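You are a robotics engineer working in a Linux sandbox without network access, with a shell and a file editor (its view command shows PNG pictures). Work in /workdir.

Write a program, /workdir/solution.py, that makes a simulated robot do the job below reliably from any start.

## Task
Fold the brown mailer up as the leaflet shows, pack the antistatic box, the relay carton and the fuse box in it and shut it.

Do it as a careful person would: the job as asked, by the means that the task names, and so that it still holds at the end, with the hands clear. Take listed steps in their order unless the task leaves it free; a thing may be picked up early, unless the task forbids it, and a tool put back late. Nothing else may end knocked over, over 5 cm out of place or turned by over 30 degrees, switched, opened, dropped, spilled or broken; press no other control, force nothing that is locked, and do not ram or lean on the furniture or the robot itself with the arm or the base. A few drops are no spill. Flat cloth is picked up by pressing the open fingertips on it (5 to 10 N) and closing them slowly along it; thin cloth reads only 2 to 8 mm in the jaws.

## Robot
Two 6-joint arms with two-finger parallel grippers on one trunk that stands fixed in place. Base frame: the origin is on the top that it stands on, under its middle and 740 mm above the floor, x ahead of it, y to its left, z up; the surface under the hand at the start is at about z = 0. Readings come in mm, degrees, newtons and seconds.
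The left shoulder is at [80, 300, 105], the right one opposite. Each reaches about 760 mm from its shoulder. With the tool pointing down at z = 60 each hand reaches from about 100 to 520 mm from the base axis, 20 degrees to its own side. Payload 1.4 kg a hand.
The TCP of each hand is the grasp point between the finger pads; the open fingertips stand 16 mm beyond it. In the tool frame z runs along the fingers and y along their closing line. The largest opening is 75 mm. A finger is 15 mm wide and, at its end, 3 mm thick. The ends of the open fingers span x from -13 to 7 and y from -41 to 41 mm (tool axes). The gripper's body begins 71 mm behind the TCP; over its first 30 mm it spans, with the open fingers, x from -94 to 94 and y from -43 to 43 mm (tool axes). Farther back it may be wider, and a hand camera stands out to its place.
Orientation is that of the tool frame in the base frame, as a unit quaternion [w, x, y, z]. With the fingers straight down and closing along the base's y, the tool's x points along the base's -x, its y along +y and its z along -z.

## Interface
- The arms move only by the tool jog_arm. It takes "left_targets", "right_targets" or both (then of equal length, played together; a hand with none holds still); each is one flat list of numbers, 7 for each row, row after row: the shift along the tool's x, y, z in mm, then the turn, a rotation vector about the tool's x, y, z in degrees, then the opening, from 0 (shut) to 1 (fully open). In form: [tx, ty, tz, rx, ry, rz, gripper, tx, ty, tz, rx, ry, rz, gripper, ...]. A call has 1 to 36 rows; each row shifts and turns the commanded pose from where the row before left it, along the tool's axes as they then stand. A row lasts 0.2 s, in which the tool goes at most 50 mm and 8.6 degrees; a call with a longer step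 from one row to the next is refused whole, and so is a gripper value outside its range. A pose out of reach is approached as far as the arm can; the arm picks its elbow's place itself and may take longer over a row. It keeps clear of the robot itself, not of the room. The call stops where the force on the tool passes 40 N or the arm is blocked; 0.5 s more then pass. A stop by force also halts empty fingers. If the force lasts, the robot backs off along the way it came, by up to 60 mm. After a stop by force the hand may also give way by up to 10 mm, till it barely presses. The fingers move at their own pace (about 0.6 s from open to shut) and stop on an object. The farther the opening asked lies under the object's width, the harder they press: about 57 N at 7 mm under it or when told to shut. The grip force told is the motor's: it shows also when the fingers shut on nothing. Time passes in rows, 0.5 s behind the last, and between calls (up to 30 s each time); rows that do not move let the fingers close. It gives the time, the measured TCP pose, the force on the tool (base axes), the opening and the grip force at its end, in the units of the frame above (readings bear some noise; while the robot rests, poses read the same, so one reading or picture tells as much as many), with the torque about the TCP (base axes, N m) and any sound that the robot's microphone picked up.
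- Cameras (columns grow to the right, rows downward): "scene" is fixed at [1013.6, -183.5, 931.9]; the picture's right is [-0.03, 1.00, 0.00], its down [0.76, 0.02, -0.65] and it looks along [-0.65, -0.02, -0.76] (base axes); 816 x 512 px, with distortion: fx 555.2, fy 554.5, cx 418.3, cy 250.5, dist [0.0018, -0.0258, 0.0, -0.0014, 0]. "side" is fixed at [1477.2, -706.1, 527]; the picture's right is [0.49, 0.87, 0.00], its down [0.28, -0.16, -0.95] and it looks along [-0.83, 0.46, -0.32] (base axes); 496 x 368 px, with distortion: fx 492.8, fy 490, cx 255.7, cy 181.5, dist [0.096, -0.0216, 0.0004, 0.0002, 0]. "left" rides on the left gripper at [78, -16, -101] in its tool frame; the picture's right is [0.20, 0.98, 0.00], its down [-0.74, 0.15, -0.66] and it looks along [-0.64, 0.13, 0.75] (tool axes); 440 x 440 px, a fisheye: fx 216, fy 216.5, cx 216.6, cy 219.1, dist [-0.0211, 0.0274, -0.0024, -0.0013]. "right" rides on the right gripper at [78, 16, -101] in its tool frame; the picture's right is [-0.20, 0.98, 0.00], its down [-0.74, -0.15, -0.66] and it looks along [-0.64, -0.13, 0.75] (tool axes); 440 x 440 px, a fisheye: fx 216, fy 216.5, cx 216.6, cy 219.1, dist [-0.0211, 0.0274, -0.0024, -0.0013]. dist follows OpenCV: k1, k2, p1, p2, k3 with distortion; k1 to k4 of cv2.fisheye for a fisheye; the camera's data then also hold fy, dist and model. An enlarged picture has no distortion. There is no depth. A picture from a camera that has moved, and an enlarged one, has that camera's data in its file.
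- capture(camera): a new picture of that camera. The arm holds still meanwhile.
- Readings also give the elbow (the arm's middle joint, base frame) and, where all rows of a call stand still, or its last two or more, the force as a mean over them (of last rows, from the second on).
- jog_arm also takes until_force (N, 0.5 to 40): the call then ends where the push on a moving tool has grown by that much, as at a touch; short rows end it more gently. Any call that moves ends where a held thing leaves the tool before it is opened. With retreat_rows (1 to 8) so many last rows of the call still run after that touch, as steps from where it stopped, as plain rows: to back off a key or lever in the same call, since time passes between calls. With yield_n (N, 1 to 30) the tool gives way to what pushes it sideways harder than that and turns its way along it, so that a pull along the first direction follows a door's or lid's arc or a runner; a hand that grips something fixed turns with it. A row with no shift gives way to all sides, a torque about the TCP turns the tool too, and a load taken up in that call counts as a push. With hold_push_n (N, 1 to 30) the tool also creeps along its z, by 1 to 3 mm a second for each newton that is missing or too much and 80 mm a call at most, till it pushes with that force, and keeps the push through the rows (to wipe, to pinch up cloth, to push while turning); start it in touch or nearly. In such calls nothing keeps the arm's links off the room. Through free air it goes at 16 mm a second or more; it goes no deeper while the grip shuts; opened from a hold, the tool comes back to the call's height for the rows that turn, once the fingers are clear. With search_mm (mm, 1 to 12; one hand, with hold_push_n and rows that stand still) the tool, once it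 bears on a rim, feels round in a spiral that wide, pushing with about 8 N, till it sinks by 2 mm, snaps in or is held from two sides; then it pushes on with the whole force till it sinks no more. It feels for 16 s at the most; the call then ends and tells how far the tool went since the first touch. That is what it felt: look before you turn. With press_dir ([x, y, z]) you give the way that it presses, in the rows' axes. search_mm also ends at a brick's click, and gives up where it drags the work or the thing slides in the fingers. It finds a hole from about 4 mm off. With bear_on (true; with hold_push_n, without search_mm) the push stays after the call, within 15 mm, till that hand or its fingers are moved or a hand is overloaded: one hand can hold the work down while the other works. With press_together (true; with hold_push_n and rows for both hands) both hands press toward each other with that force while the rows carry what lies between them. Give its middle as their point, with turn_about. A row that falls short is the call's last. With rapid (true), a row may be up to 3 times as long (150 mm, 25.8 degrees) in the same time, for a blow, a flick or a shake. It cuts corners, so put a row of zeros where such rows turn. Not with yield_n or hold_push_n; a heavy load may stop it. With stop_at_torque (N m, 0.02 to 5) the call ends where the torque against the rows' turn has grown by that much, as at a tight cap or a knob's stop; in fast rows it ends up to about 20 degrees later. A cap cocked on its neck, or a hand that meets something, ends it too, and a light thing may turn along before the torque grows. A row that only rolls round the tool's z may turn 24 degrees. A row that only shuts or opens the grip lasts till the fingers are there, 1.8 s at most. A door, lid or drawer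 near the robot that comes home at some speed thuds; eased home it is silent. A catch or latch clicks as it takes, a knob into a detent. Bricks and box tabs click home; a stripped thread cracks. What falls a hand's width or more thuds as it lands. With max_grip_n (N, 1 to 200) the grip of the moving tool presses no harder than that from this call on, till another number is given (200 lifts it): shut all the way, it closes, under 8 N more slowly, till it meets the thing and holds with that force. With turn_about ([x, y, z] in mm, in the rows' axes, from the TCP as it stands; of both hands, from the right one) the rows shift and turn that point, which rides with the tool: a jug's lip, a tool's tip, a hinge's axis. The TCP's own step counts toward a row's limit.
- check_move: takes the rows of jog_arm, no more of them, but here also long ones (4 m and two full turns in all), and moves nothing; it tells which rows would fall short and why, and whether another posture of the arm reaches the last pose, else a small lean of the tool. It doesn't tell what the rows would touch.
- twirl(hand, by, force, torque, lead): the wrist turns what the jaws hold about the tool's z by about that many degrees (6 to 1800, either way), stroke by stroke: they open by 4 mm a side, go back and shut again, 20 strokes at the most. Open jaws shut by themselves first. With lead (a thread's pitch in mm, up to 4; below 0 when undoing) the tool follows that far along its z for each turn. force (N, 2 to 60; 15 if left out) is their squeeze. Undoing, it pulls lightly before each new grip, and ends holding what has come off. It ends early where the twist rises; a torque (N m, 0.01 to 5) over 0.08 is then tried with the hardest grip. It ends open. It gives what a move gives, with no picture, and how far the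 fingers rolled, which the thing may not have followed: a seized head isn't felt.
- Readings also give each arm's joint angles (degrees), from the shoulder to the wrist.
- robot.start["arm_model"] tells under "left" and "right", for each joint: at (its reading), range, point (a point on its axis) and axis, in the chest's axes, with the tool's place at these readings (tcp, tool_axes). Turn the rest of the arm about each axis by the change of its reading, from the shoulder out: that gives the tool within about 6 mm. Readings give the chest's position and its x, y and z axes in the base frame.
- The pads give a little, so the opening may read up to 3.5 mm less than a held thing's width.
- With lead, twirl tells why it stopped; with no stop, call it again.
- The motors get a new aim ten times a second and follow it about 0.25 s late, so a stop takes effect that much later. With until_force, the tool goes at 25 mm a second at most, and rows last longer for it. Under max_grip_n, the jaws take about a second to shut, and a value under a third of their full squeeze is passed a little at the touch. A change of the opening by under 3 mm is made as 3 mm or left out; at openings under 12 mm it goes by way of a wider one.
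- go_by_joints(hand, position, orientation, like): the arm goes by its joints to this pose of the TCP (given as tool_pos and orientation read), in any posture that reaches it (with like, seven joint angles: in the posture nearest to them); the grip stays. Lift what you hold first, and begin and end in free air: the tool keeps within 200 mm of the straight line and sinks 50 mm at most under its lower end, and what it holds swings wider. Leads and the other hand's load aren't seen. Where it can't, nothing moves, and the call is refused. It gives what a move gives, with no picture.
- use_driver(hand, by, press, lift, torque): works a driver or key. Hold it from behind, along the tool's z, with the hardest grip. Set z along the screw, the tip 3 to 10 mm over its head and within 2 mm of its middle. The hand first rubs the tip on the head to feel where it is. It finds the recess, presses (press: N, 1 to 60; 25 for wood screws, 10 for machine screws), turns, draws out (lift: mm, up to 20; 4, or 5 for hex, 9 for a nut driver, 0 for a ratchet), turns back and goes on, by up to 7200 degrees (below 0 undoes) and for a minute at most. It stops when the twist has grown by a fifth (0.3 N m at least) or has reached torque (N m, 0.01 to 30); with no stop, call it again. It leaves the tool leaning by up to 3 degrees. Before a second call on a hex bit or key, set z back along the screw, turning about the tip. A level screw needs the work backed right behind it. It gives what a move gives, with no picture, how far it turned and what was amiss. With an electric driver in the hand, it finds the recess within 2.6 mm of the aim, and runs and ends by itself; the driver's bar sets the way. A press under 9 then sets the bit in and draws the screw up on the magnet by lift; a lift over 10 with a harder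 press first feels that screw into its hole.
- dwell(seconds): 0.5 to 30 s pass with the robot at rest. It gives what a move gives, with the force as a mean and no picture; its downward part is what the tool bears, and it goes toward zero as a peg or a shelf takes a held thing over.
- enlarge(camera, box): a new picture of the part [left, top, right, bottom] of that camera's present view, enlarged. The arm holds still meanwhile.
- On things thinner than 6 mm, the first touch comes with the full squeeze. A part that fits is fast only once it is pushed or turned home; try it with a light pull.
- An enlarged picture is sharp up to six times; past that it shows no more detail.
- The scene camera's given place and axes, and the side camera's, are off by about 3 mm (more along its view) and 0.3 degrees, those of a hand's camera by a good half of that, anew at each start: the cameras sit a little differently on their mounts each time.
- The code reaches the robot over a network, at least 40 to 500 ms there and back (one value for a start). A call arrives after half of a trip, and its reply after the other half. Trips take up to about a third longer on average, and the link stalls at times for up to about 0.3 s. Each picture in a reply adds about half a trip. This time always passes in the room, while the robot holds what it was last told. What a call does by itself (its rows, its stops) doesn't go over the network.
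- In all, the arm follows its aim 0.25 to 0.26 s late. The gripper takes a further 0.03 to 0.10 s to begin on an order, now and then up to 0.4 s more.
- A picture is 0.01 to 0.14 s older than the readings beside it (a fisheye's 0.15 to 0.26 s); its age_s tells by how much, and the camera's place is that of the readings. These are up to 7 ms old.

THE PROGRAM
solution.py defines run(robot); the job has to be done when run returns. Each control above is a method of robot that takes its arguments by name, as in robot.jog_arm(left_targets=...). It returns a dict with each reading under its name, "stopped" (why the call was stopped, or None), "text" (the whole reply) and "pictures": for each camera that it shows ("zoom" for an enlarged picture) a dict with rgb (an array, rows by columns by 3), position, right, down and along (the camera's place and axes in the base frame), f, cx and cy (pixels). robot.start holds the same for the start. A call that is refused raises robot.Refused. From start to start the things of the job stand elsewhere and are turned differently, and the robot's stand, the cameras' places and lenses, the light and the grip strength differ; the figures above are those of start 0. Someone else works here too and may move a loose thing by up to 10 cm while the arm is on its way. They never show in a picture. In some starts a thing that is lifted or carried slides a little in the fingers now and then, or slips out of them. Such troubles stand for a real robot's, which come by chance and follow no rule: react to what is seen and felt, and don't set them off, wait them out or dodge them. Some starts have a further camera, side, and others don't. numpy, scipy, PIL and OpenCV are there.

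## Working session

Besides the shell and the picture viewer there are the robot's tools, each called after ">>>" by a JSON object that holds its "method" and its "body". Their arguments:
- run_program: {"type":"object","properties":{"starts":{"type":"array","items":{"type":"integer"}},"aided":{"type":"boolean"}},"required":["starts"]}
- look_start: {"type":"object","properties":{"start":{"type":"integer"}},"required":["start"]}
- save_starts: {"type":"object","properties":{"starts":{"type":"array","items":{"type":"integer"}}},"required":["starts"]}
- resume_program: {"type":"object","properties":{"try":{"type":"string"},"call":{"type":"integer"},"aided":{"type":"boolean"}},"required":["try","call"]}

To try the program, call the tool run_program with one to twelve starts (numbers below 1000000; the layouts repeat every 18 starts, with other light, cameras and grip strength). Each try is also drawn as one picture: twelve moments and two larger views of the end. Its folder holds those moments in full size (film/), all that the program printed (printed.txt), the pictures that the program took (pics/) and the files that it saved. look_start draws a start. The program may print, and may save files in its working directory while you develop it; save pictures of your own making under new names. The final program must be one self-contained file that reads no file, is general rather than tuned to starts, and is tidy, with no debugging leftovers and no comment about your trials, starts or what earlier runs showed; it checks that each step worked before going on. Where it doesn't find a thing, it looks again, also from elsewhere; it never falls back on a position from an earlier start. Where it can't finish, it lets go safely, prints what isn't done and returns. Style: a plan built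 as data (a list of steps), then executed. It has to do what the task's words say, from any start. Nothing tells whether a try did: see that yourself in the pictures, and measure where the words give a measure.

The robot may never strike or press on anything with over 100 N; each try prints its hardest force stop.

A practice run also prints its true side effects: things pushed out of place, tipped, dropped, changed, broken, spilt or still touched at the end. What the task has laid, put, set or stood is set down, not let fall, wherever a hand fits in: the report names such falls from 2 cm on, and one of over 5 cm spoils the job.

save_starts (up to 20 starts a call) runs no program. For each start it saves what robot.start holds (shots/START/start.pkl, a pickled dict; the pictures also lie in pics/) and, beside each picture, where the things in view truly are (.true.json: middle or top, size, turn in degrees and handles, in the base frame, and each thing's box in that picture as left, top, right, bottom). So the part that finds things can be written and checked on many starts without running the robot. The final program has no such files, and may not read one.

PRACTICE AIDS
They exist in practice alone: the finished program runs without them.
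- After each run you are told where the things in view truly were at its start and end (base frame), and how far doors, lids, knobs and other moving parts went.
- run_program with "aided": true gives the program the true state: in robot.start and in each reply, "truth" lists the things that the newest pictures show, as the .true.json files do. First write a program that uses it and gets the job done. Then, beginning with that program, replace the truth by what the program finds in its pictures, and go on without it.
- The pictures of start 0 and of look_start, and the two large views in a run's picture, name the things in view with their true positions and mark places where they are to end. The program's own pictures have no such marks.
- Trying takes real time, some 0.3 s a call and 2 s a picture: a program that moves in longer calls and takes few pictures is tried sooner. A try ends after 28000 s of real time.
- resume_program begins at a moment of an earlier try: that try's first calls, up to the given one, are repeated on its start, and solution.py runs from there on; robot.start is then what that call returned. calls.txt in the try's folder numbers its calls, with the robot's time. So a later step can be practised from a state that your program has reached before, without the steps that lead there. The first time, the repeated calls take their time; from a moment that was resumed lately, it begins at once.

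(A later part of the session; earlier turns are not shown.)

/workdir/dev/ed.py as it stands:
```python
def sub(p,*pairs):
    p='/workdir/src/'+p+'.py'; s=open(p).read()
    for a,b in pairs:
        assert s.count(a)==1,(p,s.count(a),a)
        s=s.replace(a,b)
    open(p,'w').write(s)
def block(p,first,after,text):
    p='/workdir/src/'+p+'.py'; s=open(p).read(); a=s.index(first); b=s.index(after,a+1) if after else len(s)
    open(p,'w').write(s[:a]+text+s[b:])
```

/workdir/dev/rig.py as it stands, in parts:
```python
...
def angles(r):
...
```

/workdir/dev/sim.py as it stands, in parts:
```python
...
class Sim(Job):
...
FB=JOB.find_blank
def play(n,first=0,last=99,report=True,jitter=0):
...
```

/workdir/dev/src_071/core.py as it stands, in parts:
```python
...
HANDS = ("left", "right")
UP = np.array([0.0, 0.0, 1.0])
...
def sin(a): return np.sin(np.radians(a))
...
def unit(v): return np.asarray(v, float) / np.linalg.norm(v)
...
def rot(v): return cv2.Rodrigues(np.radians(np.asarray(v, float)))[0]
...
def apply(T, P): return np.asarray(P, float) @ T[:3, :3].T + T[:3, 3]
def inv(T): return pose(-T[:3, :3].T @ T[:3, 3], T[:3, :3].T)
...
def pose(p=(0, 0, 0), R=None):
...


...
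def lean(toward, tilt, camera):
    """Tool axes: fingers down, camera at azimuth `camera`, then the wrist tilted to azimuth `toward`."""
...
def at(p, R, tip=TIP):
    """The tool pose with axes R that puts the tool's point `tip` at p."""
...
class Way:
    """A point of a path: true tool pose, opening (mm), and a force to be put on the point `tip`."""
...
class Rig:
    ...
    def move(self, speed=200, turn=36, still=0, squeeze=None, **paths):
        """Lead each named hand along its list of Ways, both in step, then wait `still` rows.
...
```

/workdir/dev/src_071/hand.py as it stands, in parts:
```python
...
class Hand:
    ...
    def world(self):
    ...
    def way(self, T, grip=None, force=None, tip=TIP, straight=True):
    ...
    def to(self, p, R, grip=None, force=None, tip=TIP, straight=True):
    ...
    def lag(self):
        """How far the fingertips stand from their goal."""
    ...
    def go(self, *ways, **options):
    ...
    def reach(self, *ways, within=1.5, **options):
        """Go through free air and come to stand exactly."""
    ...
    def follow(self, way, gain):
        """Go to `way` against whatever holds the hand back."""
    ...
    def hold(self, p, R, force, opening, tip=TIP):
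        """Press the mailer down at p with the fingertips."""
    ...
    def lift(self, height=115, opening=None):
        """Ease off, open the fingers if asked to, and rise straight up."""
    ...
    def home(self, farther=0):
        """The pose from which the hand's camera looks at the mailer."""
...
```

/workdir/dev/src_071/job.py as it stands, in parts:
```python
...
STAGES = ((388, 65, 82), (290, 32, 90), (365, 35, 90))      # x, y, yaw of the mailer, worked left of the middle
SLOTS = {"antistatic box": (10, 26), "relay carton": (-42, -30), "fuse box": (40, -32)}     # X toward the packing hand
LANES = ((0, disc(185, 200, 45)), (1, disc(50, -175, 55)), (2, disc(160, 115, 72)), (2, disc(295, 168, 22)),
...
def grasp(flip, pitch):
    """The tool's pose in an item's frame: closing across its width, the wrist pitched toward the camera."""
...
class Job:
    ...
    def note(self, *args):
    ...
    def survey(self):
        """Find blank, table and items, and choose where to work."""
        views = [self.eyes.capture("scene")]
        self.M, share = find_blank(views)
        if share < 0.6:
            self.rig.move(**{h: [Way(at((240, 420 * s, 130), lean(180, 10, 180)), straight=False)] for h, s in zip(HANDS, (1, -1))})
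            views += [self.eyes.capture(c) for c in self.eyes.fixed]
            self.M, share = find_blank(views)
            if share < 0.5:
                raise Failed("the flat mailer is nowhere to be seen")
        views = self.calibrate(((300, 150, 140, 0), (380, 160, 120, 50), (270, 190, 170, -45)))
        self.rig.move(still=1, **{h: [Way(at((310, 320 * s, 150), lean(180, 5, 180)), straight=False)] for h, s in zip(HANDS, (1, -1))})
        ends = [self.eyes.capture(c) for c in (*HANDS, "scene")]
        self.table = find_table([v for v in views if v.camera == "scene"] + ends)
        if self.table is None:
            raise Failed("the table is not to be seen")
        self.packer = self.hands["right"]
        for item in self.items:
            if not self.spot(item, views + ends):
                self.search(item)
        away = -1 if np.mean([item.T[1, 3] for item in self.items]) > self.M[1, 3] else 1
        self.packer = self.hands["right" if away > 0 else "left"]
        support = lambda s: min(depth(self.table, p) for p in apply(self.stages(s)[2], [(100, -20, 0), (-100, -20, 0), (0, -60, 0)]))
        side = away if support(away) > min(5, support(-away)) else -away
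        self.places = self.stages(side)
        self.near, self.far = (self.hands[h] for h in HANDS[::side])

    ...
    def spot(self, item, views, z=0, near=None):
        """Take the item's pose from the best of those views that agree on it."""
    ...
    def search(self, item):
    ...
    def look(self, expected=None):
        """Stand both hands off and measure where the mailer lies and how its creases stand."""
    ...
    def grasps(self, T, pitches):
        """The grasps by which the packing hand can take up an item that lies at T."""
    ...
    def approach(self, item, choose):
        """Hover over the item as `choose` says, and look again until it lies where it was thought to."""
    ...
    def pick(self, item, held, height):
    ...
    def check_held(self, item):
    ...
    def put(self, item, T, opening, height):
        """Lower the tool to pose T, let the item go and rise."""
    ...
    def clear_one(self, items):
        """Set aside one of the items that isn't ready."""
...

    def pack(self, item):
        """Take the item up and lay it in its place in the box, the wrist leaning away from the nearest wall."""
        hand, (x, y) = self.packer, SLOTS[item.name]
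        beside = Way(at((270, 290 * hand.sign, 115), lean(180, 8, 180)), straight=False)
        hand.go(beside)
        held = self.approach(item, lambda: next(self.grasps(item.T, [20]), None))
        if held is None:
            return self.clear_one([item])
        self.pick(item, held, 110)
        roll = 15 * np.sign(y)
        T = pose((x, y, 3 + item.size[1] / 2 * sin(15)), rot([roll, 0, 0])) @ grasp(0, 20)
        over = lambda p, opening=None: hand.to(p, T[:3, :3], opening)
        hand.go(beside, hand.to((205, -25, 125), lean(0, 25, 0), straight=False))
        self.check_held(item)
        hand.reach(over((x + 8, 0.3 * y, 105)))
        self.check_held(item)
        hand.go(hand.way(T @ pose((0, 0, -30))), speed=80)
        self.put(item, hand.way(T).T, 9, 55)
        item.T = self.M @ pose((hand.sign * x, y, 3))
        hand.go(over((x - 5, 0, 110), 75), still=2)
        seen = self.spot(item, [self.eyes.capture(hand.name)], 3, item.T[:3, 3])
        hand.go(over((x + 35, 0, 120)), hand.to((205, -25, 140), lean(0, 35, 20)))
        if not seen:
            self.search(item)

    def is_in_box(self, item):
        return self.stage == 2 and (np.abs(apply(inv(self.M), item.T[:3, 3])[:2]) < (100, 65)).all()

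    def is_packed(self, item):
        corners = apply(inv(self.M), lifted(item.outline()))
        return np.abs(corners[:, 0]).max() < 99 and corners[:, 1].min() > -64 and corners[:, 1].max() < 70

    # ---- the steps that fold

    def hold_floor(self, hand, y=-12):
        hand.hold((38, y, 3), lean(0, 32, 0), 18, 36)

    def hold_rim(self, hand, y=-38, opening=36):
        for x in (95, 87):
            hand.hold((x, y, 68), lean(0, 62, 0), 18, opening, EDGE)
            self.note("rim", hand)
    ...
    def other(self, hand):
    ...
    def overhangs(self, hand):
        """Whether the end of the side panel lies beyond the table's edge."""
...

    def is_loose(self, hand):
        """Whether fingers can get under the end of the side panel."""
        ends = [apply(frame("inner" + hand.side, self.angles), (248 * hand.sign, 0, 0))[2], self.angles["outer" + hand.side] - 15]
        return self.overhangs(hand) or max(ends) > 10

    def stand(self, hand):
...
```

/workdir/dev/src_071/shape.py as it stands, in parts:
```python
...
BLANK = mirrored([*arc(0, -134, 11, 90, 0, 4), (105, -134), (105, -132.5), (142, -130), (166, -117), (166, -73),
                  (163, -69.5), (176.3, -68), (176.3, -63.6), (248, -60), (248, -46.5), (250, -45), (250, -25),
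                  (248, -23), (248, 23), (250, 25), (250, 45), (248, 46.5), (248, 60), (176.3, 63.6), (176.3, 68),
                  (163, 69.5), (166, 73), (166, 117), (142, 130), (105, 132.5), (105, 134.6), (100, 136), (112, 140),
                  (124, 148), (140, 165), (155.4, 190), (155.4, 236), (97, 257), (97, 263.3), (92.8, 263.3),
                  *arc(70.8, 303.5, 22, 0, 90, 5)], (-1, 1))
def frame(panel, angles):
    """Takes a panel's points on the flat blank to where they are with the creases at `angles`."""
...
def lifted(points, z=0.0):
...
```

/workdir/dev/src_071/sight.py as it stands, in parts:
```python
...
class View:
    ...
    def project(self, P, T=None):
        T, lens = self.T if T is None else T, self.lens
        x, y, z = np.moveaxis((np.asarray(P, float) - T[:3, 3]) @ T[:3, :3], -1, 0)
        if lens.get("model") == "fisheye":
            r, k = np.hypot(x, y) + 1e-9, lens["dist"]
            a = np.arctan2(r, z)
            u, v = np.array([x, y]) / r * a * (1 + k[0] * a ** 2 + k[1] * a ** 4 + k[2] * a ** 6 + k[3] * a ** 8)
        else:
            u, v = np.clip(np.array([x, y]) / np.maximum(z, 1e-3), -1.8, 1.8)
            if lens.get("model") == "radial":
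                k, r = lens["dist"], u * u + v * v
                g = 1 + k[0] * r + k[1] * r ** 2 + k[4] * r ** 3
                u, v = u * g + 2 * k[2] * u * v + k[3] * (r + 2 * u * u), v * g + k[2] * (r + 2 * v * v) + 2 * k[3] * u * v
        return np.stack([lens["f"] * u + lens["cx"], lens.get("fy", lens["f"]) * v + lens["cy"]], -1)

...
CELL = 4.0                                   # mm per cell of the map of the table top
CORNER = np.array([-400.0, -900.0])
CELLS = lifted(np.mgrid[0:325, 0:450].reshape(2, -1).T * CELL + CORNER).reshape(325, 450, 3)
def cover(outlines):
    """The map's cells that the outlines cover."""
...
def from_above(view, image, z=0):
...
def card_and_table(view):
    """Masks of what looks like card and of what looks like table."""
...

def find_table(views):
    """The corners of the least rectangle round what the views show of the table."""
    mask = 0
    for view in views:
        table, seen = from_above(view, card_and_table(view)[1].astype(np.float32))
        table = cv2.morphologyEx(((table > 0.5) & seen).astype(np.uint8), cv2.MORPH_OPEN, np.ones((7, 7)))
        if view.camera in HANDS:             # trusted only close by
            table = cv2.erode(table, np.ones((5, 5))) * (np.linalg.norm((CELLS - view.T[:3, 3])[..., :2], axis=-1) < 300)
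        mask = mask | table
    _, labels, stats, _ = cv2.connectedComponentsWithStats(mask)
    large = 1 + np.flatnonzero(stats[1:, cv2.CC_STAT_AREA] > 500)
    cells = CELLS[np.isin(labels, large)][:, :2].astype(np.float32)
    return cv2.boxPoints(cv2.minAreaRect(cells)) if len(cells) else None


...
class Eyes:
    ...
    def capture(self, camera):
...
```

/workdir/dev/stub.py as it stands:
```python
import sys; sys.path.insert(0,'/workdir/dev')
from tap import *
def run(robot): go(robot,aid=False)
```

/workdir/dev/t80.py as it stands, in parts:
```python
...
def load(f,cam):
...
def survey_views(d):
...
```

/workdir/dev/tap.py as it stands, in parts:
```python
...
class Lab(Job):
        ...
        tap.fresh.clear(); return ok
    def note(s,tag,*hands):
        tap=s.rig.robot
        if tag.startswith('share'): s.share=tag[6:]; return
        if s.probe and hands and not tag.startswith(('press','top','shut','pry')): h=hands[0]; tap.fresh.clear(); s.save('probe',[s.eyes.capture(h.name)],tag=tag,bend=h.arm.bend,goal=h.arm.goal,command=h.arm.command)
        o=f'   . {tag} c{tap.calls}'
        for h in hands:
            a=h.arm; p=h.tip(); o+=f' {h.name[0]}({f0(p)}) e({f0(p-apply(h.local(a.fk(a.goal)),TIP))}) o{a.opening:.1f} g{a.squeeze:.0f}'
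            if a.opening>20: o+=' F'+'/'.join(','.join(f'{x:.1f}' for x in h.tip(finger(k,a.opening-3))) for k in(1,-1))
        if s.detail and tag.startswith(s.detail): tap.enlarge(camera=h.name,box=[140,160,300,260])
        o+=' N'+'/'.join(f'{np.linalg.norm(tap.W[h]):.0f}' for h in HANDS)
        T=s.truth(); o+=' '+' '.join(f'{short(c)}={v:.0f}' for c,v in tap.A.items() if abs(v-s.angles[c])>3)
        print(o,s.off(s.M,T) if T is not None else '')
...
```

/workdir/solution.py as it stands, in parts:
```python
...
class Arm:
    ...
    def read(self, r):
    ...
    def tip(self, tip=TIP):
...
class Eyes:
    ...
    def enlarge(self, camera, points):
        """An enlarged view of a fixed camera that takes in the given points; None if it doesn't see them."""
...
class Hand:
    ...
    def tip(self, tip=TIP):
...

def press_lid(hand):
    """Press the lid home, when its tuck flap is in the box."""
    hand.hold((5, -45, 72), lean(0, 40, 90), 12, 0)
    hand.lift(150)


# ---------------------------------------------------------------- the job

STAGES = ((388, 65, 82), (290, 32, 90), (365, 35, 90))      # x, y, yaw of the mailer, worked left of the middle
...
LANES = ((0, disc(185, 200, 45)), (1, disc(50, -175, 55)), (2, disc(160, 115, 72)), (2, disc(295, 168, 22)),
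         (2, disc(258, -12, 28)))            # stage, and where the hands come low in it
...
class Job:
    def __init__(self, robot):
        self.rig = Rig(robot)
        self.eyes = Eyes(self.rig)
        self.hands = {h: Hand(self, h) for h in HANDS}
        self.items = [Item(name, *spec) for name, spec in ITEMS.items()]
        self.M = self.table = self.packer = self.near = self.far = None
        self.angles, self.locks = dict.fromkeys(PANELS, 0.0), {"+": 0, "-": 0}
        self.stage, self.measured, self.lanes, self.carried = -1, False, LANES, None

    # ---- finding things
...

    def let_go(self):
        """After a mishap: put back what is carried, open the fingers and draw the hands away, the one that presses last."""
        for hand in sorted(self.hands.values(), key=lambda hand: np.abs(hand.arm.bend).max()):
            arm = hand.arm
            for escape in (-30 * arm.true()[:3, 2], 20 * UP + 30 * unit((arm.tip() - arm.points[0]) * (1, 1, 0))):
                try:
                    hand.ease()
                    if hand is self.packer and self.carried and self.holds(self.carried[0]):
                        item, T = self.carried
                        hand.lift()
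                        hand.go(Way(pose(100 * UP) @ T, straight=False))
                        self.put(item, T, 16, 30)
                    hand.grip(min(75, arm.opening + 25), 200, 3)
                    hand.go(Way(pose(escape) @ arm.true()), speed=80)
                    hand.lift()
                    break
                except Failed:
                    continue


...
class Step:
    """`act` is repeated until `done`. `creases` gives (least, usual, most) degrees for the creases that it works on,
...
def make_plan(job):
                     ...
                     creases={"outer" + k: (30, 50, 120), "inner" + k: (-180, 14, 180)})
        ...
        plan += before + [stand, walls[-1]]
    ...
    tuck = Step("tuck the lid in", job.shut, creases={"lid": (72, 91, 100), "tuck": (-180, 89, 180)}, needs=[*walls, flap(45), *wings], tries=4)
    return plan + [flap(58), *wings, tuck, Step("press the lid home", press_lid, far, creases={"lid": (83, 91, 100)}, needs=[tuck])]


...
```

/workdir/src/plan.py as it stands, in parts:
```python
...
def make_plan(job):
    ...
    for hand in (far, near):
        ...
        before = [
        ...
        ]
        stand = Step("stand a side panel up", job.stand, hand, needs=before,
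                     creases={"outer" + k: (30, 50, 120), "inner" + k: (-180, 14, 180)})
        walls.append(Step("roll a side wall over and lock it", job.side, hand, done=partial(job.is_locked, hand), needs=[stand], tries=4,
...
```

```bash
cd /workdir; export OMP_NUM_THREADS=1 OPENBLAS_NUM_THREADS=1; cat > /tmp/e1.py <<'EOF'
import sys; sys.path.insert(0,'/workdir/dev')
from ed import *
sub('sight',
("k, r = lens[\"dist\"], u * u + v * v","k, r = lens[\"dist\"], np.minimum(u * u + v * v, 2.5)"),
('''def find_table(views):
    """The corners of the least rectangle round what the views show of the table."""''',
'''def find_table(views, M):
    """The corners of the least rectangle round what the views show of the table on which the blank M lies."""'''),
('''    large = 1 + np.flatnonzero(stats[1:, cv2.CC_STAT_AREA] > 500)
    cells = CELLS[np.isin(labels, large)][:, :2].astype(np.float32)
''','''    large, blank = np.isin(labels, 1 + np.flatnonzero(stats[1:, cv2.CC_STAT_AREA] > 500)), cover([apply(M, lifted(BLANK))])
    _, labels = cv2.connectedComponents(cv2.dilate(large | blank, np.ones((13, 13))))
    cells = CELLS[large & (labels == labels[blank > 0].max())][:, :2].astype(np.float32)
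'''))
sub('job',('''find_table([v for v in views if v.camera == "scene"] + ends)''','''find_table([v for v in views if v.camera == "scene"] + ends, self.M)'''))
EOF
python3 /tmp/e1.py; cat > dev/t82.py <<'EOF'
import sys,pickle; sys.path[:0]=['/workdir/src']
from plan import *
D=pickle.load(open('/tmp/tables.pkl','rb'))
for k,e in D.items():
    mask=0
    for cam,T,c,t,seen in e['masks']:
        table=cv2.morphologyEx((t&seen).astype(np.uint8),cv2.MORPH_OPEN,np.ones((7,7)))
        if cam in HANDS: table=cv2.erode(table,np.ones((5,5)))*(np.linalg.norm((CELLS-T[:3,3])[...,:2],axis=-1)<300)
        mask=mask|table
    M=e['M']
    _, labels, stats, _ = cv2.connectedComponentsWithStats(mask)
    large, blank = np.isin(labels, 1 + np.flatnonzero(stats[1:, cv2.CC_STAT_AREA] > 500)), cover([apply(M, lifted(BLANK))])
    _, labels = cv2.connectedComponents(cv2.dilate(large | blank, np.ones((13, 13))))
    cells = CELLS[large & (labels == labels[blank > 0].max())][:, :2].astype(np.float32)
    T=cv2.boxPoints(cv2.minAreaRect(cells)); O=e['table']
    d=max(np.abs(T.min(0)-O.min(0)).max(),np.abs(T.max(0)-O.max(0)).max())
    if d>1: print(k,np.round(O.min(0)),np.round(O.max(0)),'->',np.round(T.min(0)),np.round(T.max(0)))
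print(len(D))
EOF
python3 dev/t82.py
```

```text
067_start53 [-240. -372.] [492. 888.] -> [-236. -372.] [492. 888.]
071_start77 [-571. -849.] [829. 556.] -> [-570. -850.] [828. 556.]
071_start84 [-360. -959.] [590. 907.] -> [ -56. -364.] [508. 860.]
72
```

```bash
cd /workdir; export OMP_NUM_THREADS=1 OPENBLAS_NUM_THREADS=1; python3 dev/t70.py; for r in 069 070; do for d in runs/${r}_start*; do echo -n "$d "; grep '^ look' $d/out.txt | tail -1 | grep -o ' L=.*'; done; done
```

```text
067_start42 right left [ 31.5  28.6  -4.   29.8  26.4 -42.5 -29.7   0.  -50.4 -29.   45.6 -31.2  -2.   38.5 -31.5]
067_start43 right left [ 30.3  36.   -2.   19.7  24.7 -43.8 -22.5  -1.  -56.4 -33.8  49.2 -23.7  -1.   37.4 -33.9]
067_start44 right right [ 37.   26.   -3.   27.7  23.8 -36.  -32.    1.  -50.  -30.6  43.  -34.    1.   30.4 -33.9]
067_start46 right left [ 33.5  29.6  -1.   24.1  23.3 -46.5 -28.8   0.  -52.3 -29.8  39.6 -32.3  -2.   36.6 -33.3]
067_start47 right right [ 37.5  28.3  -1.   28.1  24.3 -37.5 -29.3   1.  -47.8 -28.6  51.4 -32.9   3.   38.7 -35.6]
067_start48 right left [ 35.5  31.6  -1.   27.8  30.  -43.5 -26.8   1.  -47.1 -27.4  43.5 -29.2   1.   41.1 -29.1]
067_start50 right left [ 32.   31.   -3.   25.1  27.9 -47.  -27.    0.  -52.1 -30.6  46.  -28.    0.   42.3 -30.2]
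067_start51 right left [ 35.   29.   -2.   23.5  26.5 -44.  -28.    1.  -51.9 -32.   42.  -32.    0.   38.2 -33.9]
067_start53 right left [ 32.   33.   -3.   23.4  26.8 -43.  -27.    0.  -50.8 -32.   47.  -27.   -1.   40.7 -32.6]
069_start54 right right [ 29.6  31.5  -1.   23.2  30.4 -42.5 -26.3   0.  -48.  -26.7  44.5 -27.8   1.   40.5 -28.6]
069_start55 right left [ 38.5  30.7  -1.   25.3  26.  -41.5 -26.7   1.  -47.2 -29.   43.6 -31.2  -1.   38.7 -34.6]
069_start56 right left [ 36.2  28.4  -3.   27.8  26.5 -43.4 -30.6   1.  -43.6 -32.   43.8 -32.8   0.   41.6 -31. ]
069_start57 right left [ 29.6  32.5  -4.   22.6  22.5 -50.5 -27.1  -2.  -55.2 -37.2  41.5 -29.7  -2.   40.2 -38.8]
069_start58 right right [ 37.   28.    0.   25.8  23.1 -43.  -30.    0.  -51.9 -33.6  49.  -32.    0.   39.2 -37.2]
069_start59 right right [ 32.5  30.4  -2.   26.2  28.4 -45.5 -26.2  -1.  -52.3 -31.5  44.5 -26.8   0.   38.7 -31.2]
069_start60 right left [ 33.3  32.8   1.   26.7  26.5 -39.6 -27.1  -3.  -46.3 -29.5  48.6 -29.5  -1.   42.8 -31.9]
069_start61 right left [ 28.6  35.5  -4.   22.1  23.7 -48.4 -23.2  -1.  -60.4 -32.1  43.6 -23.8   0.   41.1 -31.8]
069_start63 right right [ 32.   34.   -1.   28.3  26.1 -45.  -24.    0.  -50.  -31.4  44.  -26.    0.   42.1 -32.8]
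069_start66 right left [ 34.5  27.6  -2.   29.7  26.3 -43.5 -29.8   1.  -49.3 -28.9  48.6 -32.2   1.   41.7 -31.9]
069_start67 right right [ 36.5  27.6  -1.   25.9  26.  -38.5 -28.7   0.  -47.3 -25.4  45.6 -31.2   0.   37.7 -29.4]
070_start57 right left [ 31.3  35.9  -2.   20.4  26.6 -44.8 -21.5  -1.  -53.5 -32.8  41.1 -25.5   0.   35.8 -33.4]
070_start59 right right [ 34.   32.    0.   27.4  25.1 -45.  -26.   -1.  -51.8 -30.3  42.  -28.    0.   36.2 -31.7]
070_start62 right right [ 43.5  26.8   1.   28.7  25.5 -33.5 -30.6   1.  -50.8 -26.3  55.6 -35.    0.   33.2 -35.7]
070_start64 right left [ 31.   31.   -2.   24.9  29.5 -52.  -27.    0.  -50.8 -31.   39.  -30.    1.   37.7 -30.4]
070_start65 right right [ 35.5  29.4  -1.   27.2  26.9 -38.5 -28.3   0.  -48.2 -28.1  40.5 -31.7   1.   30.9 -31.8]
070_start68 right left [ 34.   30.   -2.   23.7  24.5 -41.  -28.   -1.  -47.7 -31.7  47.  -32.    0.   40.6 -35.4]
070_start69 right left [ 42.   30.5   0.   26.   27.6 -40.  -28.4  -1.  -46.1 -32.5  47.1 -30.4   0.   42.9 -35.4]
070_start70 right left [ 36.   33.   -2.   23.7  27.3 -43.  -24.    2.  -50.1 -29.   44.  -28.    0.   38.9 -31.9]
070_start71 right left [ 34.   29.   -3.   25.4  28.5 -45.  -26.    1.  -49.7 -28.4  39.  -37.   -2.   36.1 -39.5]
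070_start72 right right [ 31.   31.   -1.   26.   25.6 -40.  -27.   -1.  -46.  -28.1  49.  -28.    0.   41.1 -30.7]
070_start73 right left [ 34.5  30.6  -1.   22.6  23.9 -48.5 -28.9   0.  -53.7 -31.8  42.6 -31.3  -1.   38.9 -33.2]
[ 34.2  30.7  -1.6  25.4  26.1 -43.1 -27.3  -0.1 -50.3 -30.3  44.9 -30.   -0.1  38.7 -33. ]
[3.4 2.5 1.3 2.5 2.  4.  2.4 1.  3.4 2.5 3.7 3.1 1.1 3.1 2.6]
runs/069_start54  L=86[91] T=110[89]
runs/069_start55  L=86[91] T=83[89]
runs/069_start56  L=86[91] T=80[89]
runs/069_start57  L=87[91] T=82[89]
runs/069_start58  L=86[91] T=89[89]
runs/069_start59  L=86[91] T=80[89] W-=78[93]
runs/069_start60  L=86[91] T=90[89]
runs/069_start61  L=85[91] T=117[89] W-=65[92]
runs/069_start62 runs/069_start63  L=86[91] T=83[89]
runs/069_start66  L=87[91] T=86[89]
runs/069_start67  L=86[91] T=73[89]
runs/070_start57  L=87[91] T=82[89]
runs/070_start59  L=87[91] T=81[89]
runs/070_start61 runs/070_start62  L=79[80] W+=145[92] W-=102[94]
runs/070_start64  L=85[91] T=104[89]
runs/070_start65  L=86[91] T=75[89]
runs/070_start68  L=85[91] T=95[89] W-=74[92]
runs/070_start69  L=83[83] T=124[96] W+=85[91]
runs/070_start70  L=86[91] T=80[89]
runs/070_start71  L=87[91] T=83[89]
runs/070_start72  L=86[91] T=106[89]
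runs/070_start73  L=86[91] T=87[89]
```

```bash
cd /workdir; export OMP_NUM_THREADS=1 OPENBLAS_NUM_THREADS=1; grep -n "^SLOTS" dev/src_0*/job.py; cat > /tmp/e2.py <<'EOF'
import sys; sys.path.insert(0,'/workdir/dev')
from ed import *
sub('job',
('''SLOTS = {"antistatic box": (10, 26), "relay carton": (-42, -30), "fuse box": (40, -32)} ''','''SLOTS = {"antistatic box": (10, 25), "relay carton": (-43, -25), "fuse box": (40, -28)} '''))
block('job','    def pack(self, item):','    def is_in_box','''    def pack(self, item):
        """Take the item up and lay it in its place in the box, the wrist leaning away from the nearest wall."""
        hand, (x, y) = self.packer, SLOTS[item.name]
        if self.is_in_box(item):
            return self.shove(item)
        beside = Way(at((270, 290 * hand.sign, 115), lean(180, 8, 180)), straight=False)
        hand.go(beside)
        held = self.approach(item, lambda: None if self.is_in_box(item) else next(self.grasps(item.T, [20]), None))
        if held is None:
            return None if self.is_in_box(item) else self.clear_one([item])
        self.pick(item, held, 110)
        T = pose((x, y, 3 + item.size[1] / 2 * sin(15)), rot([15 * np.sign(y), 0, 0])) @ grasp(0, 20)
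        hand.go(beside, hand.to((205, -25, 125), lean(0, 25, 0), straight=False))
        self.check_held(item)
        hand.reach(hand.to((x + 8, 0.3 * y, 105), T[:3, :3]))
        self.check_held(item)
        hand.go(hand.way(T @ pose((0, 0, -30))), speed=80)
        self.put(item, hand.way(T).T, 9, 55)
        self.check_place(item, T[:3, :3])

    def shove(self, item):
        """Press on an item that lies amiss in the box and drag it to its place, while the other hand holds the box."""
        hand, holder = self.packer, self.other(self.packer)
        start = apply(np.linalg.inv(hand.world()), item.T[:3, 3]) * (1, 1, 0) + (3 + item.size[2]) * UP
        goal = np.array([*SLOTS[item.name], start[2]])
        R = rot([15 * np.sign(start[1]), 0, 0]) @ lean(0, 20, 0)
        self.hold_rim(holder)
        hand.hold(start, R, 5, 0)
        self.note("on item", hand)
        for gain in (0.6, 0.6, 0):
            hand.follow(hand.to(goal, R, force=2 * unit(goal - start + 1e-6) - 5 * UP), gain)
            self.note("shove", hand)
            if np.linalg.norm(hand.lag()[:2]) < 3:
                break
        hand.lift()
        holder.lift()
        self.check_place(item, R)

    def check_place(self, item, R):
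        """Look down on the item's place in the box, with tool axes R, and draw the hand back."""
        hand, (x, y) = self.packer, SLOTS[item.name]
        item.T = self.M @ pose((hand.sign * x, y, 3))
        hand.go(hand.to((x - 5, 0, 110), R, 75), still=2)
        seen = self.spot(item, [self.eyes.capture(hand.name)], 3, item.T[:3, 3])
        hand.go(hand.to((x + 35, 0, 120), R), hand.to((205, -25, 140), lean(0, 35, 20)))
        if not seen:
            self.search(item)

''')
sub('job',
('''        return np.abs(corners[:, 0]).max() < 99 and corners[:, 1].min() > -64 and corners[:, 1].max() < 70
''','''        return np.abs(corners[:, 0]).max() < 94 and corners[:, 1].min() > -59 and corners[:, 1].max() < 70
'''),
('''    def is_packed(self, item):
''','''    def is_packed(self, item):
        """In the box, and clear of where the wings and the tuck flap will come down."""
'''),
('''    def is_loose(self, hand):
        """Whether fingers can get under the end of the side panel."""
        ends = [apply(frame("inner" + hand.side, self.angles), (248 * hand.sign, 0, 0))[2], self.angles["outer" + hand.side] - 15]
        return self.overhangs(hand) or max(ends) > 10
''','''    def panel_end(self, hand):
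        return apply(frame("inner" + hand.side, self.angles), (248 * hand.sign, 0, 0))

    def is_loose(self, hand):
        """Whether fingers can get under the end of the side panel."""
        return self.overhangs(hand) or self.panel_end(hand)[2] > 10 or self.angles["outer" + hand.side] > 25

    def is_upright(self, hand):
        return abs(self.panel_end(hand)[0]) < 205
'''))
sub('plan',('''job.stand, hand, needs=before,
''','''job.stand, hand, needs=before, unless=partial(job.is_upright, hand),
'''))
EOF
python3 /tmp/e2.py; cat > dev/t83.py <<'EOF'
import sys; sys.path.insert(0,'/workdir/dev')
from sim import *
for n in (1,4):
    j=play(n,99,21); j.report=True; j.packing=True
    for it,(x,y) in zip(j.items,((40,30),(-55,-40),(60,-42))):
        it.T=j.M@pose((j.packer.sign*x,y,3)); print(it.name,j.is_packed(it)); j.look(); j.pack(it)
EOF
python3 dev/t83.py
```

```text
dev/src_062/job.py:7:SLOTS = {"antistatic box": (31, 26), "relay carton": (-48, -30), "fuse box": (42, -32)}     # X toward the packing hand
dev/src_065/job.py:7:SLOTS = {"antistatic box": (31, 26), "relay carton": (-48, -30), "fuse box": (42, -32)}     # X toward the packing hand
dev/src_066/job.py:7:SLOTS = {"antistatic box": (31, 26), "relay carton": (-48, -30), "fuse box": (42, -32)}     # X toward the packing hand
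dev/src_067/job.py:7:SLOTS = {"antistatic box": (31, 26), "relay carton": (-48, -30), "fuse box": (42, -32)}     # X toward the packing hand
dev/src_069/job.py:7:SLOTS = {"antistatic box": (31, 26), "relay carton": (-48, -30), "fuse box": (42, -32)}     # X toward the packing hand
dev/src_070/job.py:7:SLOTS = {"antistatic box": (31, 26), "relay carton": (-48, -30), "fuse box": (42, -32)}     # X toward the packing hand
dev/src_071/job.py:7:SLOTS = {"antistatic box": (10, 26), "relay carton": (-42, -30), "fuse box": (40, -32)}     # X toward the packing hand
set the things aside: a thing can't be taken up, or there is no free place for it
set the things aside: a thing can't be taken up, or there is no free place for it
set the things aside: a thing can't be taken up, or there is no free place for it
set the things aside: a thing can't be taken up, or there is no free place for it
set the things aside: a thing can't be taken up, or there is no free place for it
set the things aside: a thing can't be taken up, or there is no free place for it
set the things aside: a thing can't be taken up, or there is no free place for itTraceback (most recent call last):
  File "/workdir/dev/t83.py", line 4, in <module>
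    j=play(n,99,21); j.report=True; j.packing=True
  File "/workdir/dev/sim.py", line 74, in play
    carry_out(j,st)
    ~~~~~~~~~^^^^^^
  File "/workdir/src/plan.py", line 70, in carry_out
    raise Failed(step.name)
core.Failed: set the things aside
```

```bash
cd /workdir; export OMP_NUM_THREADS=1 OPENBLAS_NUM_THREADS=1; cat > /tmp/t.py <<'EOF'
import sys; sys.path.insert(0,'/workdir/dev')
from sim import *
for n in (1,4,2):
    JOB.find_blank=FB; j=Sim(n,False); j.survey(); print(n,j.table.round().tolist(),j.M[:2,3])
    v=j.v; t,seen=from_above(v,card_and_table(v)[1].astype(np.float32)); m=cv2.morphologyEx(((t>0.5)&seen).astype(np.uint8),cv2.MORPH_OPEN,np.ones((7,7)))
    _, labels, stats, _ = cv2.connectedComponentsWithStats(m); print(stats[stats[:,4]>300])
    if n==1:
        im=from_above(v,v.lens['rgb'])[0][...,::-1].copy(); im[m>0]=(0.5*im[m>0]+(0,0,120)).astype(np.uint8)
        cv2.polylines(im,[np.round((j.table-CORNER)[:,::-1]/CELL).astype(np.int32)],True,(0,255,0),1)
        cv2.imwrite('out/m1.png',cv2.resize(im[::-1,::-1],None,fx=2,fy=2))
EOF
python3 /tmp/t.py
```

```text
1 [[-238.0, -205.0], [492.0, -212.0], [503.0, 887.0], [-227.0, 895.0]] [268. 240.]
[[     0      0    450    325 122972]
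 [   135     42     25     62   1140]
 [   198     42     51     72   2060]
 [   247     42     92     57   4140]
 [   315     97    108     80   5172]
 [   172    111    276    115   9077]
 [   135    122     34     52   1493]]
4 [[-654.0, 102.0], [234.0, -786.0], [752.0, -268.0], [-136.0, 620.0]] [140.  76.]
[[     0      0    450    325 114860]
 [   158      0     68    108   3097]
 [   236      0    102     93   6918]
 [   359     56     18     26    354]
 [    34     62    280    223  20741]]
2 [[-283.0, 566.0], [-276.0, -430.0], [447.0, -424.0], [440.0, 571.0]] [300. 212.]
[[     0      0    450    325 118926]
 [   118     30    224    182  18766]
 [   374     97     55    115   3578]
 [   311    103     57     77   2842]
 [   119    124     18     88   1239]]
```

View /workdir/out/m1.png

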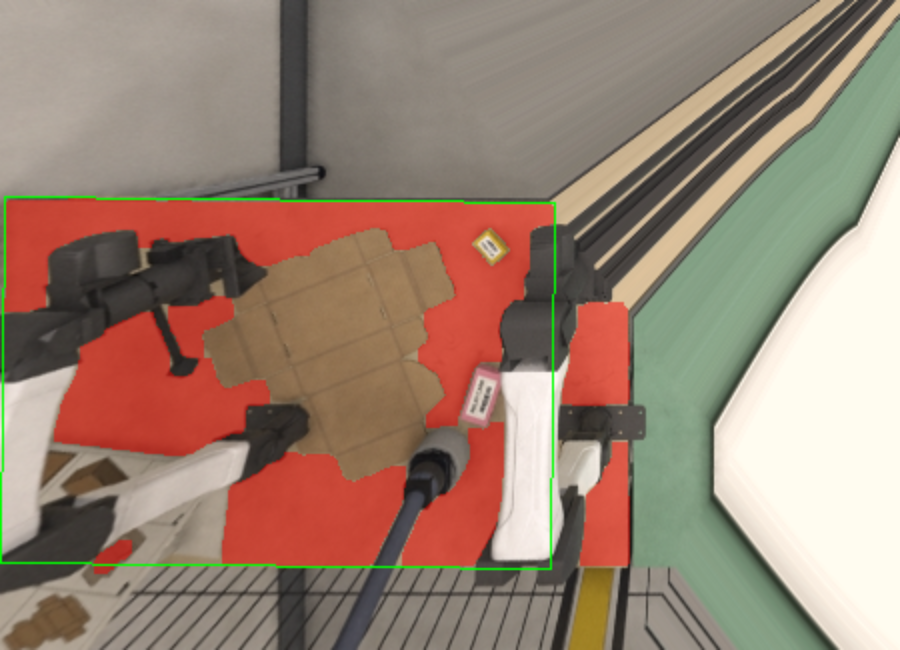

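```bash
cd /workdir; export OMP_NUM_THREADS=1 OPENBLAS_NUM_THREADS=1; cat > /tmp/t.py <<'EOF'
import sys,pickle; sys.path[:0]=['/workdir/src','/workdir/dev']
from plan import *
import t80
def need(mask,M):
    _, labels, stats, _ = cv2.connectedComponentsWithStats(mask)
    large, blank = np.isin(labels, 1 + np.flatnonzero(stats[1:, cv2.CC_STAT_AREA] > 500)), cover([apply(M, lifted(BLANK))])
    for k in range(1,80,2):
        if cv2.connectedComponents(cv2.dilate(large | blank, np.ones((k, k))))[0]==2: return k
    return 99
def mk(masks):
    mask=0
    for cam,T,c,t,seen in masks:
        table=cv2.morphologyEx((t&seen).astype(np.uint8),cv2.MORPH_OPEN,np.ones((7,7)))
        if cam in HANDS: table=cv2.erode(table,np.ones((5,5)))*(np.linalg.norm((CELLS-T[:3,3])[...,:2],axis=-1)<300)
        mask=mask|table
    return mask
D=pickle.load(open('/tmp/tables.pkl','rb'))
print([(k[-2:],need(mk(e['masks']),e['M'])) for k,e in D.items()])
V,M=t80.survey_views('/workdir/runs/071_start84'); masks=[]
for v in V:
    c,t=card_and_table(v); a,seen=from_above(v,np.dstack([c,t]).astype(np.float32)); masks.append((v.camera,v.T,a[...,0]>0.5,a[...,1]>0.5,seen))
print(need(mk(masks),M),find_table(V,M).round())
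EOF
python3 /tmp/t.py
```

```text
[('18', 7), ('19', 1), ('20', 1), ('21', 1), ('22', 11), ('23', 23), ('24', 1), ('25', 1), ('26', 7), ('27', 7), ('28', 13), ('29', 7), ('30', 1), ('31', 1), ('32', 1), ('33', 13), ('34', 1), ('35', 1), ('36', 1), ('37', 1), ('38', 1), ('39', 1), ('40', 1), ('41', 7), ('42', 1), ('43', 1), ('44', 1), ('45', 13), ('46', 15), ('47', 7), ('48', 1), ('49', 3), ('50', 1), ('51', 1), ('52', 1), ('53', 47), ('54', 1), ('55', 1), ('56', 1), ('57', 1), ('58', 1), ('59', 5), ('60', 1), ('61', 1), ('62', 9), ('63', 1), ('66', 1), ('67', 7), ('57', 1), ('59', 5), ('61', 1), ('62', 9), ('64', 11), ('65', 9), ('68', 1), ('69', 1), ('70', 1), ('71', 1), ('72', 1), ('73', 1), ('74', 1), ('75', 1), ('76', 5), ('77', 17), ('78', 1), ('79', 11), ('80', 13), ('81', 7), ('82', 13), ('83', 11), ('84', 67), ('85', 7)]
1 [[ -56. -364.]
 [ 508. -364.]
 [ 508.  860.]
 [ -56.  860.]]
```

```bash
cd /workdir; export OMP_NUM_THREADS=1 OPENBLAS_NUM_THREADS=1; sed -i 's/cv2.dilate(large | blank, np.ones((13, 13)))/cv2.dilate(large | blank, np.ones((41, 41)))/' src/sight.py; python3 dev/t83.py
```

```text
antistatic box True
  [399 ] l FREE off 5deg 0mm q=[-11.  22.  76.  86.  45. -11.]
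relay carton False
  [411 shove] l FREE off 5deg 0mm q=[-11.  22.  76.  86.  45. -11.]
  [414 rim] r FREE other(-8, finger/finger)@17/19
  [415 rim] r  other(-9, rail/finger)@1/5
  [416 on item] r  other(-7, rail/finger)@1/5
  [417 shove] r  other(-3, finger/finger)@1/3
  [418 shove] r  other(-1, finger/finger)@1/4
  [419 shove] l  other(15, finger/finger)@1/5
  [420 shove] l  other(2, finger/finger)@2/2
  [421 shove] r  other(-2, finger/finger)@1/3
  [422 shove] r  other(15, rail/finger)@1/8
fuse box False
  [423 shove] l FREE off 5deg 0mm q=[-11.  22.  76.  86.  45. -11.]
antistatic box True
relay carton False
  [391 rim] r FREE other(-8, finger/finger)@17/19
  [392 rim] r  other(-9, rail/finger)@1/5
  [393 on item] r  other(-7, rail/finger)@1/5
  [394 shove] r  other(-3, finger/finger)@1/3
  [395 shove] r  other(-1, finger/finger)@1/4
  [396 shove] l  other(15, finger/finger)@1/5
  [397 shove] l  other(2, finger/finger)@2/2
  [398 shove] r  other(-3, finger/finger)@1/3
  [399 shove] r  other(15, rail/finger)@1/8
fuse box False
```

```bash
cd /workdir; export OMP_NUM_THREADS=1 OPENBLAS_NUM_THREADS=1; cat > /tmp/e3.py <<'EOF'
import sys; sys.path.insert(0,'/workdir/dev')
from ed import *
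sub('job',
('''        R = rot([15 * np.sign(start[1]), 0, 0]) @ lean(0, 20, 0)
''','''        R = rot([15 * np.sign(start[1]), 0, 0]) @ lean(0, np.interp(start[0], (-50, 40), (48, 18)), 0)
'''),
('''        holder.lift()
        self.check_place(item, R)
''','''        holder.lift()
        holder.go(holder.home())
        self.check_place(item)
'''),
('''        self.check_place(item, T[:3, :3])
''','''        self.check_place(item)
'''),
('''    def check_place(self, item, R):
        """Look down on the item's place in the box, with tool axes R, and draw the hand back."""
        hand, (x, y) = self.packer, SLOTS[item.name]
''','''    def check_place(self, item):
        """Look down on the item's place in the box, and draw the hand back."""
        hand, (x, y) = self.packer, SLOTS[item.name]
        R = rot([15 * np.sign(y), 0, 0]) @ lean(0, 20, 0)
'''))
EOF
python3 /tmp/e3.py; sed -i 's/((40,30),(-55,-40),(60,-42))/((48,34),(-55,-40),(60,-44))/' dev/t83.py; python3 dev/t83.py
```

```text
antistatic box False
  [399 ] l FREE off 5deg 0mm q=[-11.  22.  76.  86.  45. -11.]
  [409 shove] l FREE off 5deg 0mm q=[-11.  22.  76.  86.  45. -11.]
relay carton False
  [412 shove] l FREE off 5deg 0mm q=[-11.  22.  76.  86.  45. -11.]
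  [415 rim] r FREE card(-13, cam/inner-)@19/19
  [416 rim] r  card(-13, cam/inner-)@1/6
  [417 on item] r  card(-18, cam/inner-)@5/5
  [418 shove] r  card(-18, cam/inner-)@1/3
  [419 shove] r  card(-17, cam/inner-)@1/4
  [422 shove] l FREE off 5deg 0mm q=[-11.  22.  76.  86.  45. -11.]
fuse box False
  [425 shove] l FREE off 5deg 0mm q=[-11.  22.  76.  86.  45. -11.]
  [435 shove] l FREE off 5deg 0mm q=[-11.  22.  76.  86.  45. -11.]
antistatic box False
relay carton False
  [392 rim] r FREE card(-13, cam/inner-)@19/19
  [393 rim] r  card(-13, cam/inner-)@1/5
  [394 on item] r  card(-17, cam/inner-)@5/5
  [395 shove] r  card(-17, cam/inner-)@1/3
  [396 shove] r  card(-17, cam/inner-)@1/4
fuse box False
```

```bash
cd /workdir; export OMP_NUM_THREADS=1 OPENBLAS_NUM_THREADS=1; cat > /tmp/e3.py <<'EOF'
import sys; sys.path.insert(0,'/workdir/dev')
from ed import *
block('job','    def shove(self, item):','    def check_place','''    def shove(self, item):
        """Press on an item that lies amiss in the box and drag it to its place, while the other hand holds the box."""
        x, y = SLOTS[item.name]
        hand = self.packer if x > 0 else self.other(self.packer)
        holder, R = self.other(hand), rot([15 * np.sign(y), 0, 0]) @ lean(0, 22, 0)
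        goal, start = lifted([(abs(x), y), apply(np.linalg.inv(hand.world()), item.T[:3, 3])[:2]], 3 + item.size[2])
        self.hold_rim(holder)
        hand.hold(start, R, 5, 0)
        self.note("on item", hand)
        for gain in (0.6, 0.6, 0):
            hand.follow(hand.to(goal, R, force=2 * unit(goal - start + 1e-6) - 5 * UP), gain)
            self.note("shove", hand)
            if np.linalg.norm(hand.lag()[:2]) < 3:
                break
        hand.lift()
        holder.lift()
        self.rig.move(**{h: [each.home()] for h, each in self.hands.items()})
        self.packer.go(self.packer.to((120, 0, 135), lean(0, 25, 0), straight=False))
        self.check_place(item)

''')
EOF
python3 /tmp/e3.py; python3 dev/t83.py | grep -v "off 5deg"
```

```text
antistatic box False
relay carton False
fuse box False
antistatic box False
relay carton False
fuse box False
```

```bash
cd /workdir; export OMP_NUM_THREADS=1 OPENBLAS_NUM_THREADS=1; cat > /tmp/e4.py <<'EOF'
import sys; sys.path.insert(0,'/workdir/dev')
from ed import *
block('fold','def press_lid(hand):',None,'''def press_lid(hand):
    """Press the lid home, when its tuck flap is in the box; returns the height at which it stays."""
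    hand.hold((5, -45, 72), lean(0, 40, 90), 12, 0)
    hand.job.note("home", hand)
    height = hand.tip()[2]
    hand.lift(150)
    return height
''')
sub('job',('''    def let_go(self):''','''    def press(self):
        self.is_home = press_lid(self.far) < 79

    def let_go(self):'''),
('''        self.stage, self.measured, self.lanes, self.carried = -1, False, LANES, None
''','''        self.stage, self.lanes, self.carried = -1, LANES, None
        self.measured = self.is_home = False
'''))
sub('plan',('''    return plan + [flap(58), *wings, tuck, Step("press the lid home", press_lid, far, creases={"lid": (83, 91, 100)}, needs=[tuck])]
''','''    home = Step("press the lid home", job.press, creases={"lid": (80, 91, 100)}, done=lambda: job.is_home, needs=[tuck])
    return plan + [flap(58), *wings, tuck, home]
'''))
s=open('/workdir/dev/tap.py').read()
s=s.replace('''    def note(s,tag,*hands):
''','''    def pack(s,item):
        force=int(abs(s.rig.robot.start['pictures']['scene']['position'][0])*10)%3==0 and item.name!='antistatic box' and not s.is_in_box(item)
        if not force: return Job.pack(s,item)
        was=SLOTS[item.name]; SLOTS[item.name]={'relay carton':(-52,-35),'fuse box':(58,-39)}[item.name]
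        try: Job.pack(s,item)
        finally: SLOTS[item.name]=was
        if s.is_in_box(item): print('  FORCED SHOVE',s.is_packed(item)); s.look(); s.shove(item)
    def note(s,tag,*hands):
''').replace('''        if s.detail and tag''','''        if tag=='rim': s.eyes.enlarge('scene',apply(s.M,[(x,y,z) for x in(-170,170) for y in(-80,80) for z in(0,130)]))
        if s.detail and tag''')
open('/workdir/dev/tap.py','w').write(s)
EOF
python3 /tmp/e4.py; python3 dev/sim.py 1 99 99; python3 dev/sim.py 4 26 26; cp -r src dev/src_072; cp solution.py dev/solution_071.py; cp dev/stub.py solution.py
```

```text
26 press the lid home t=924
```

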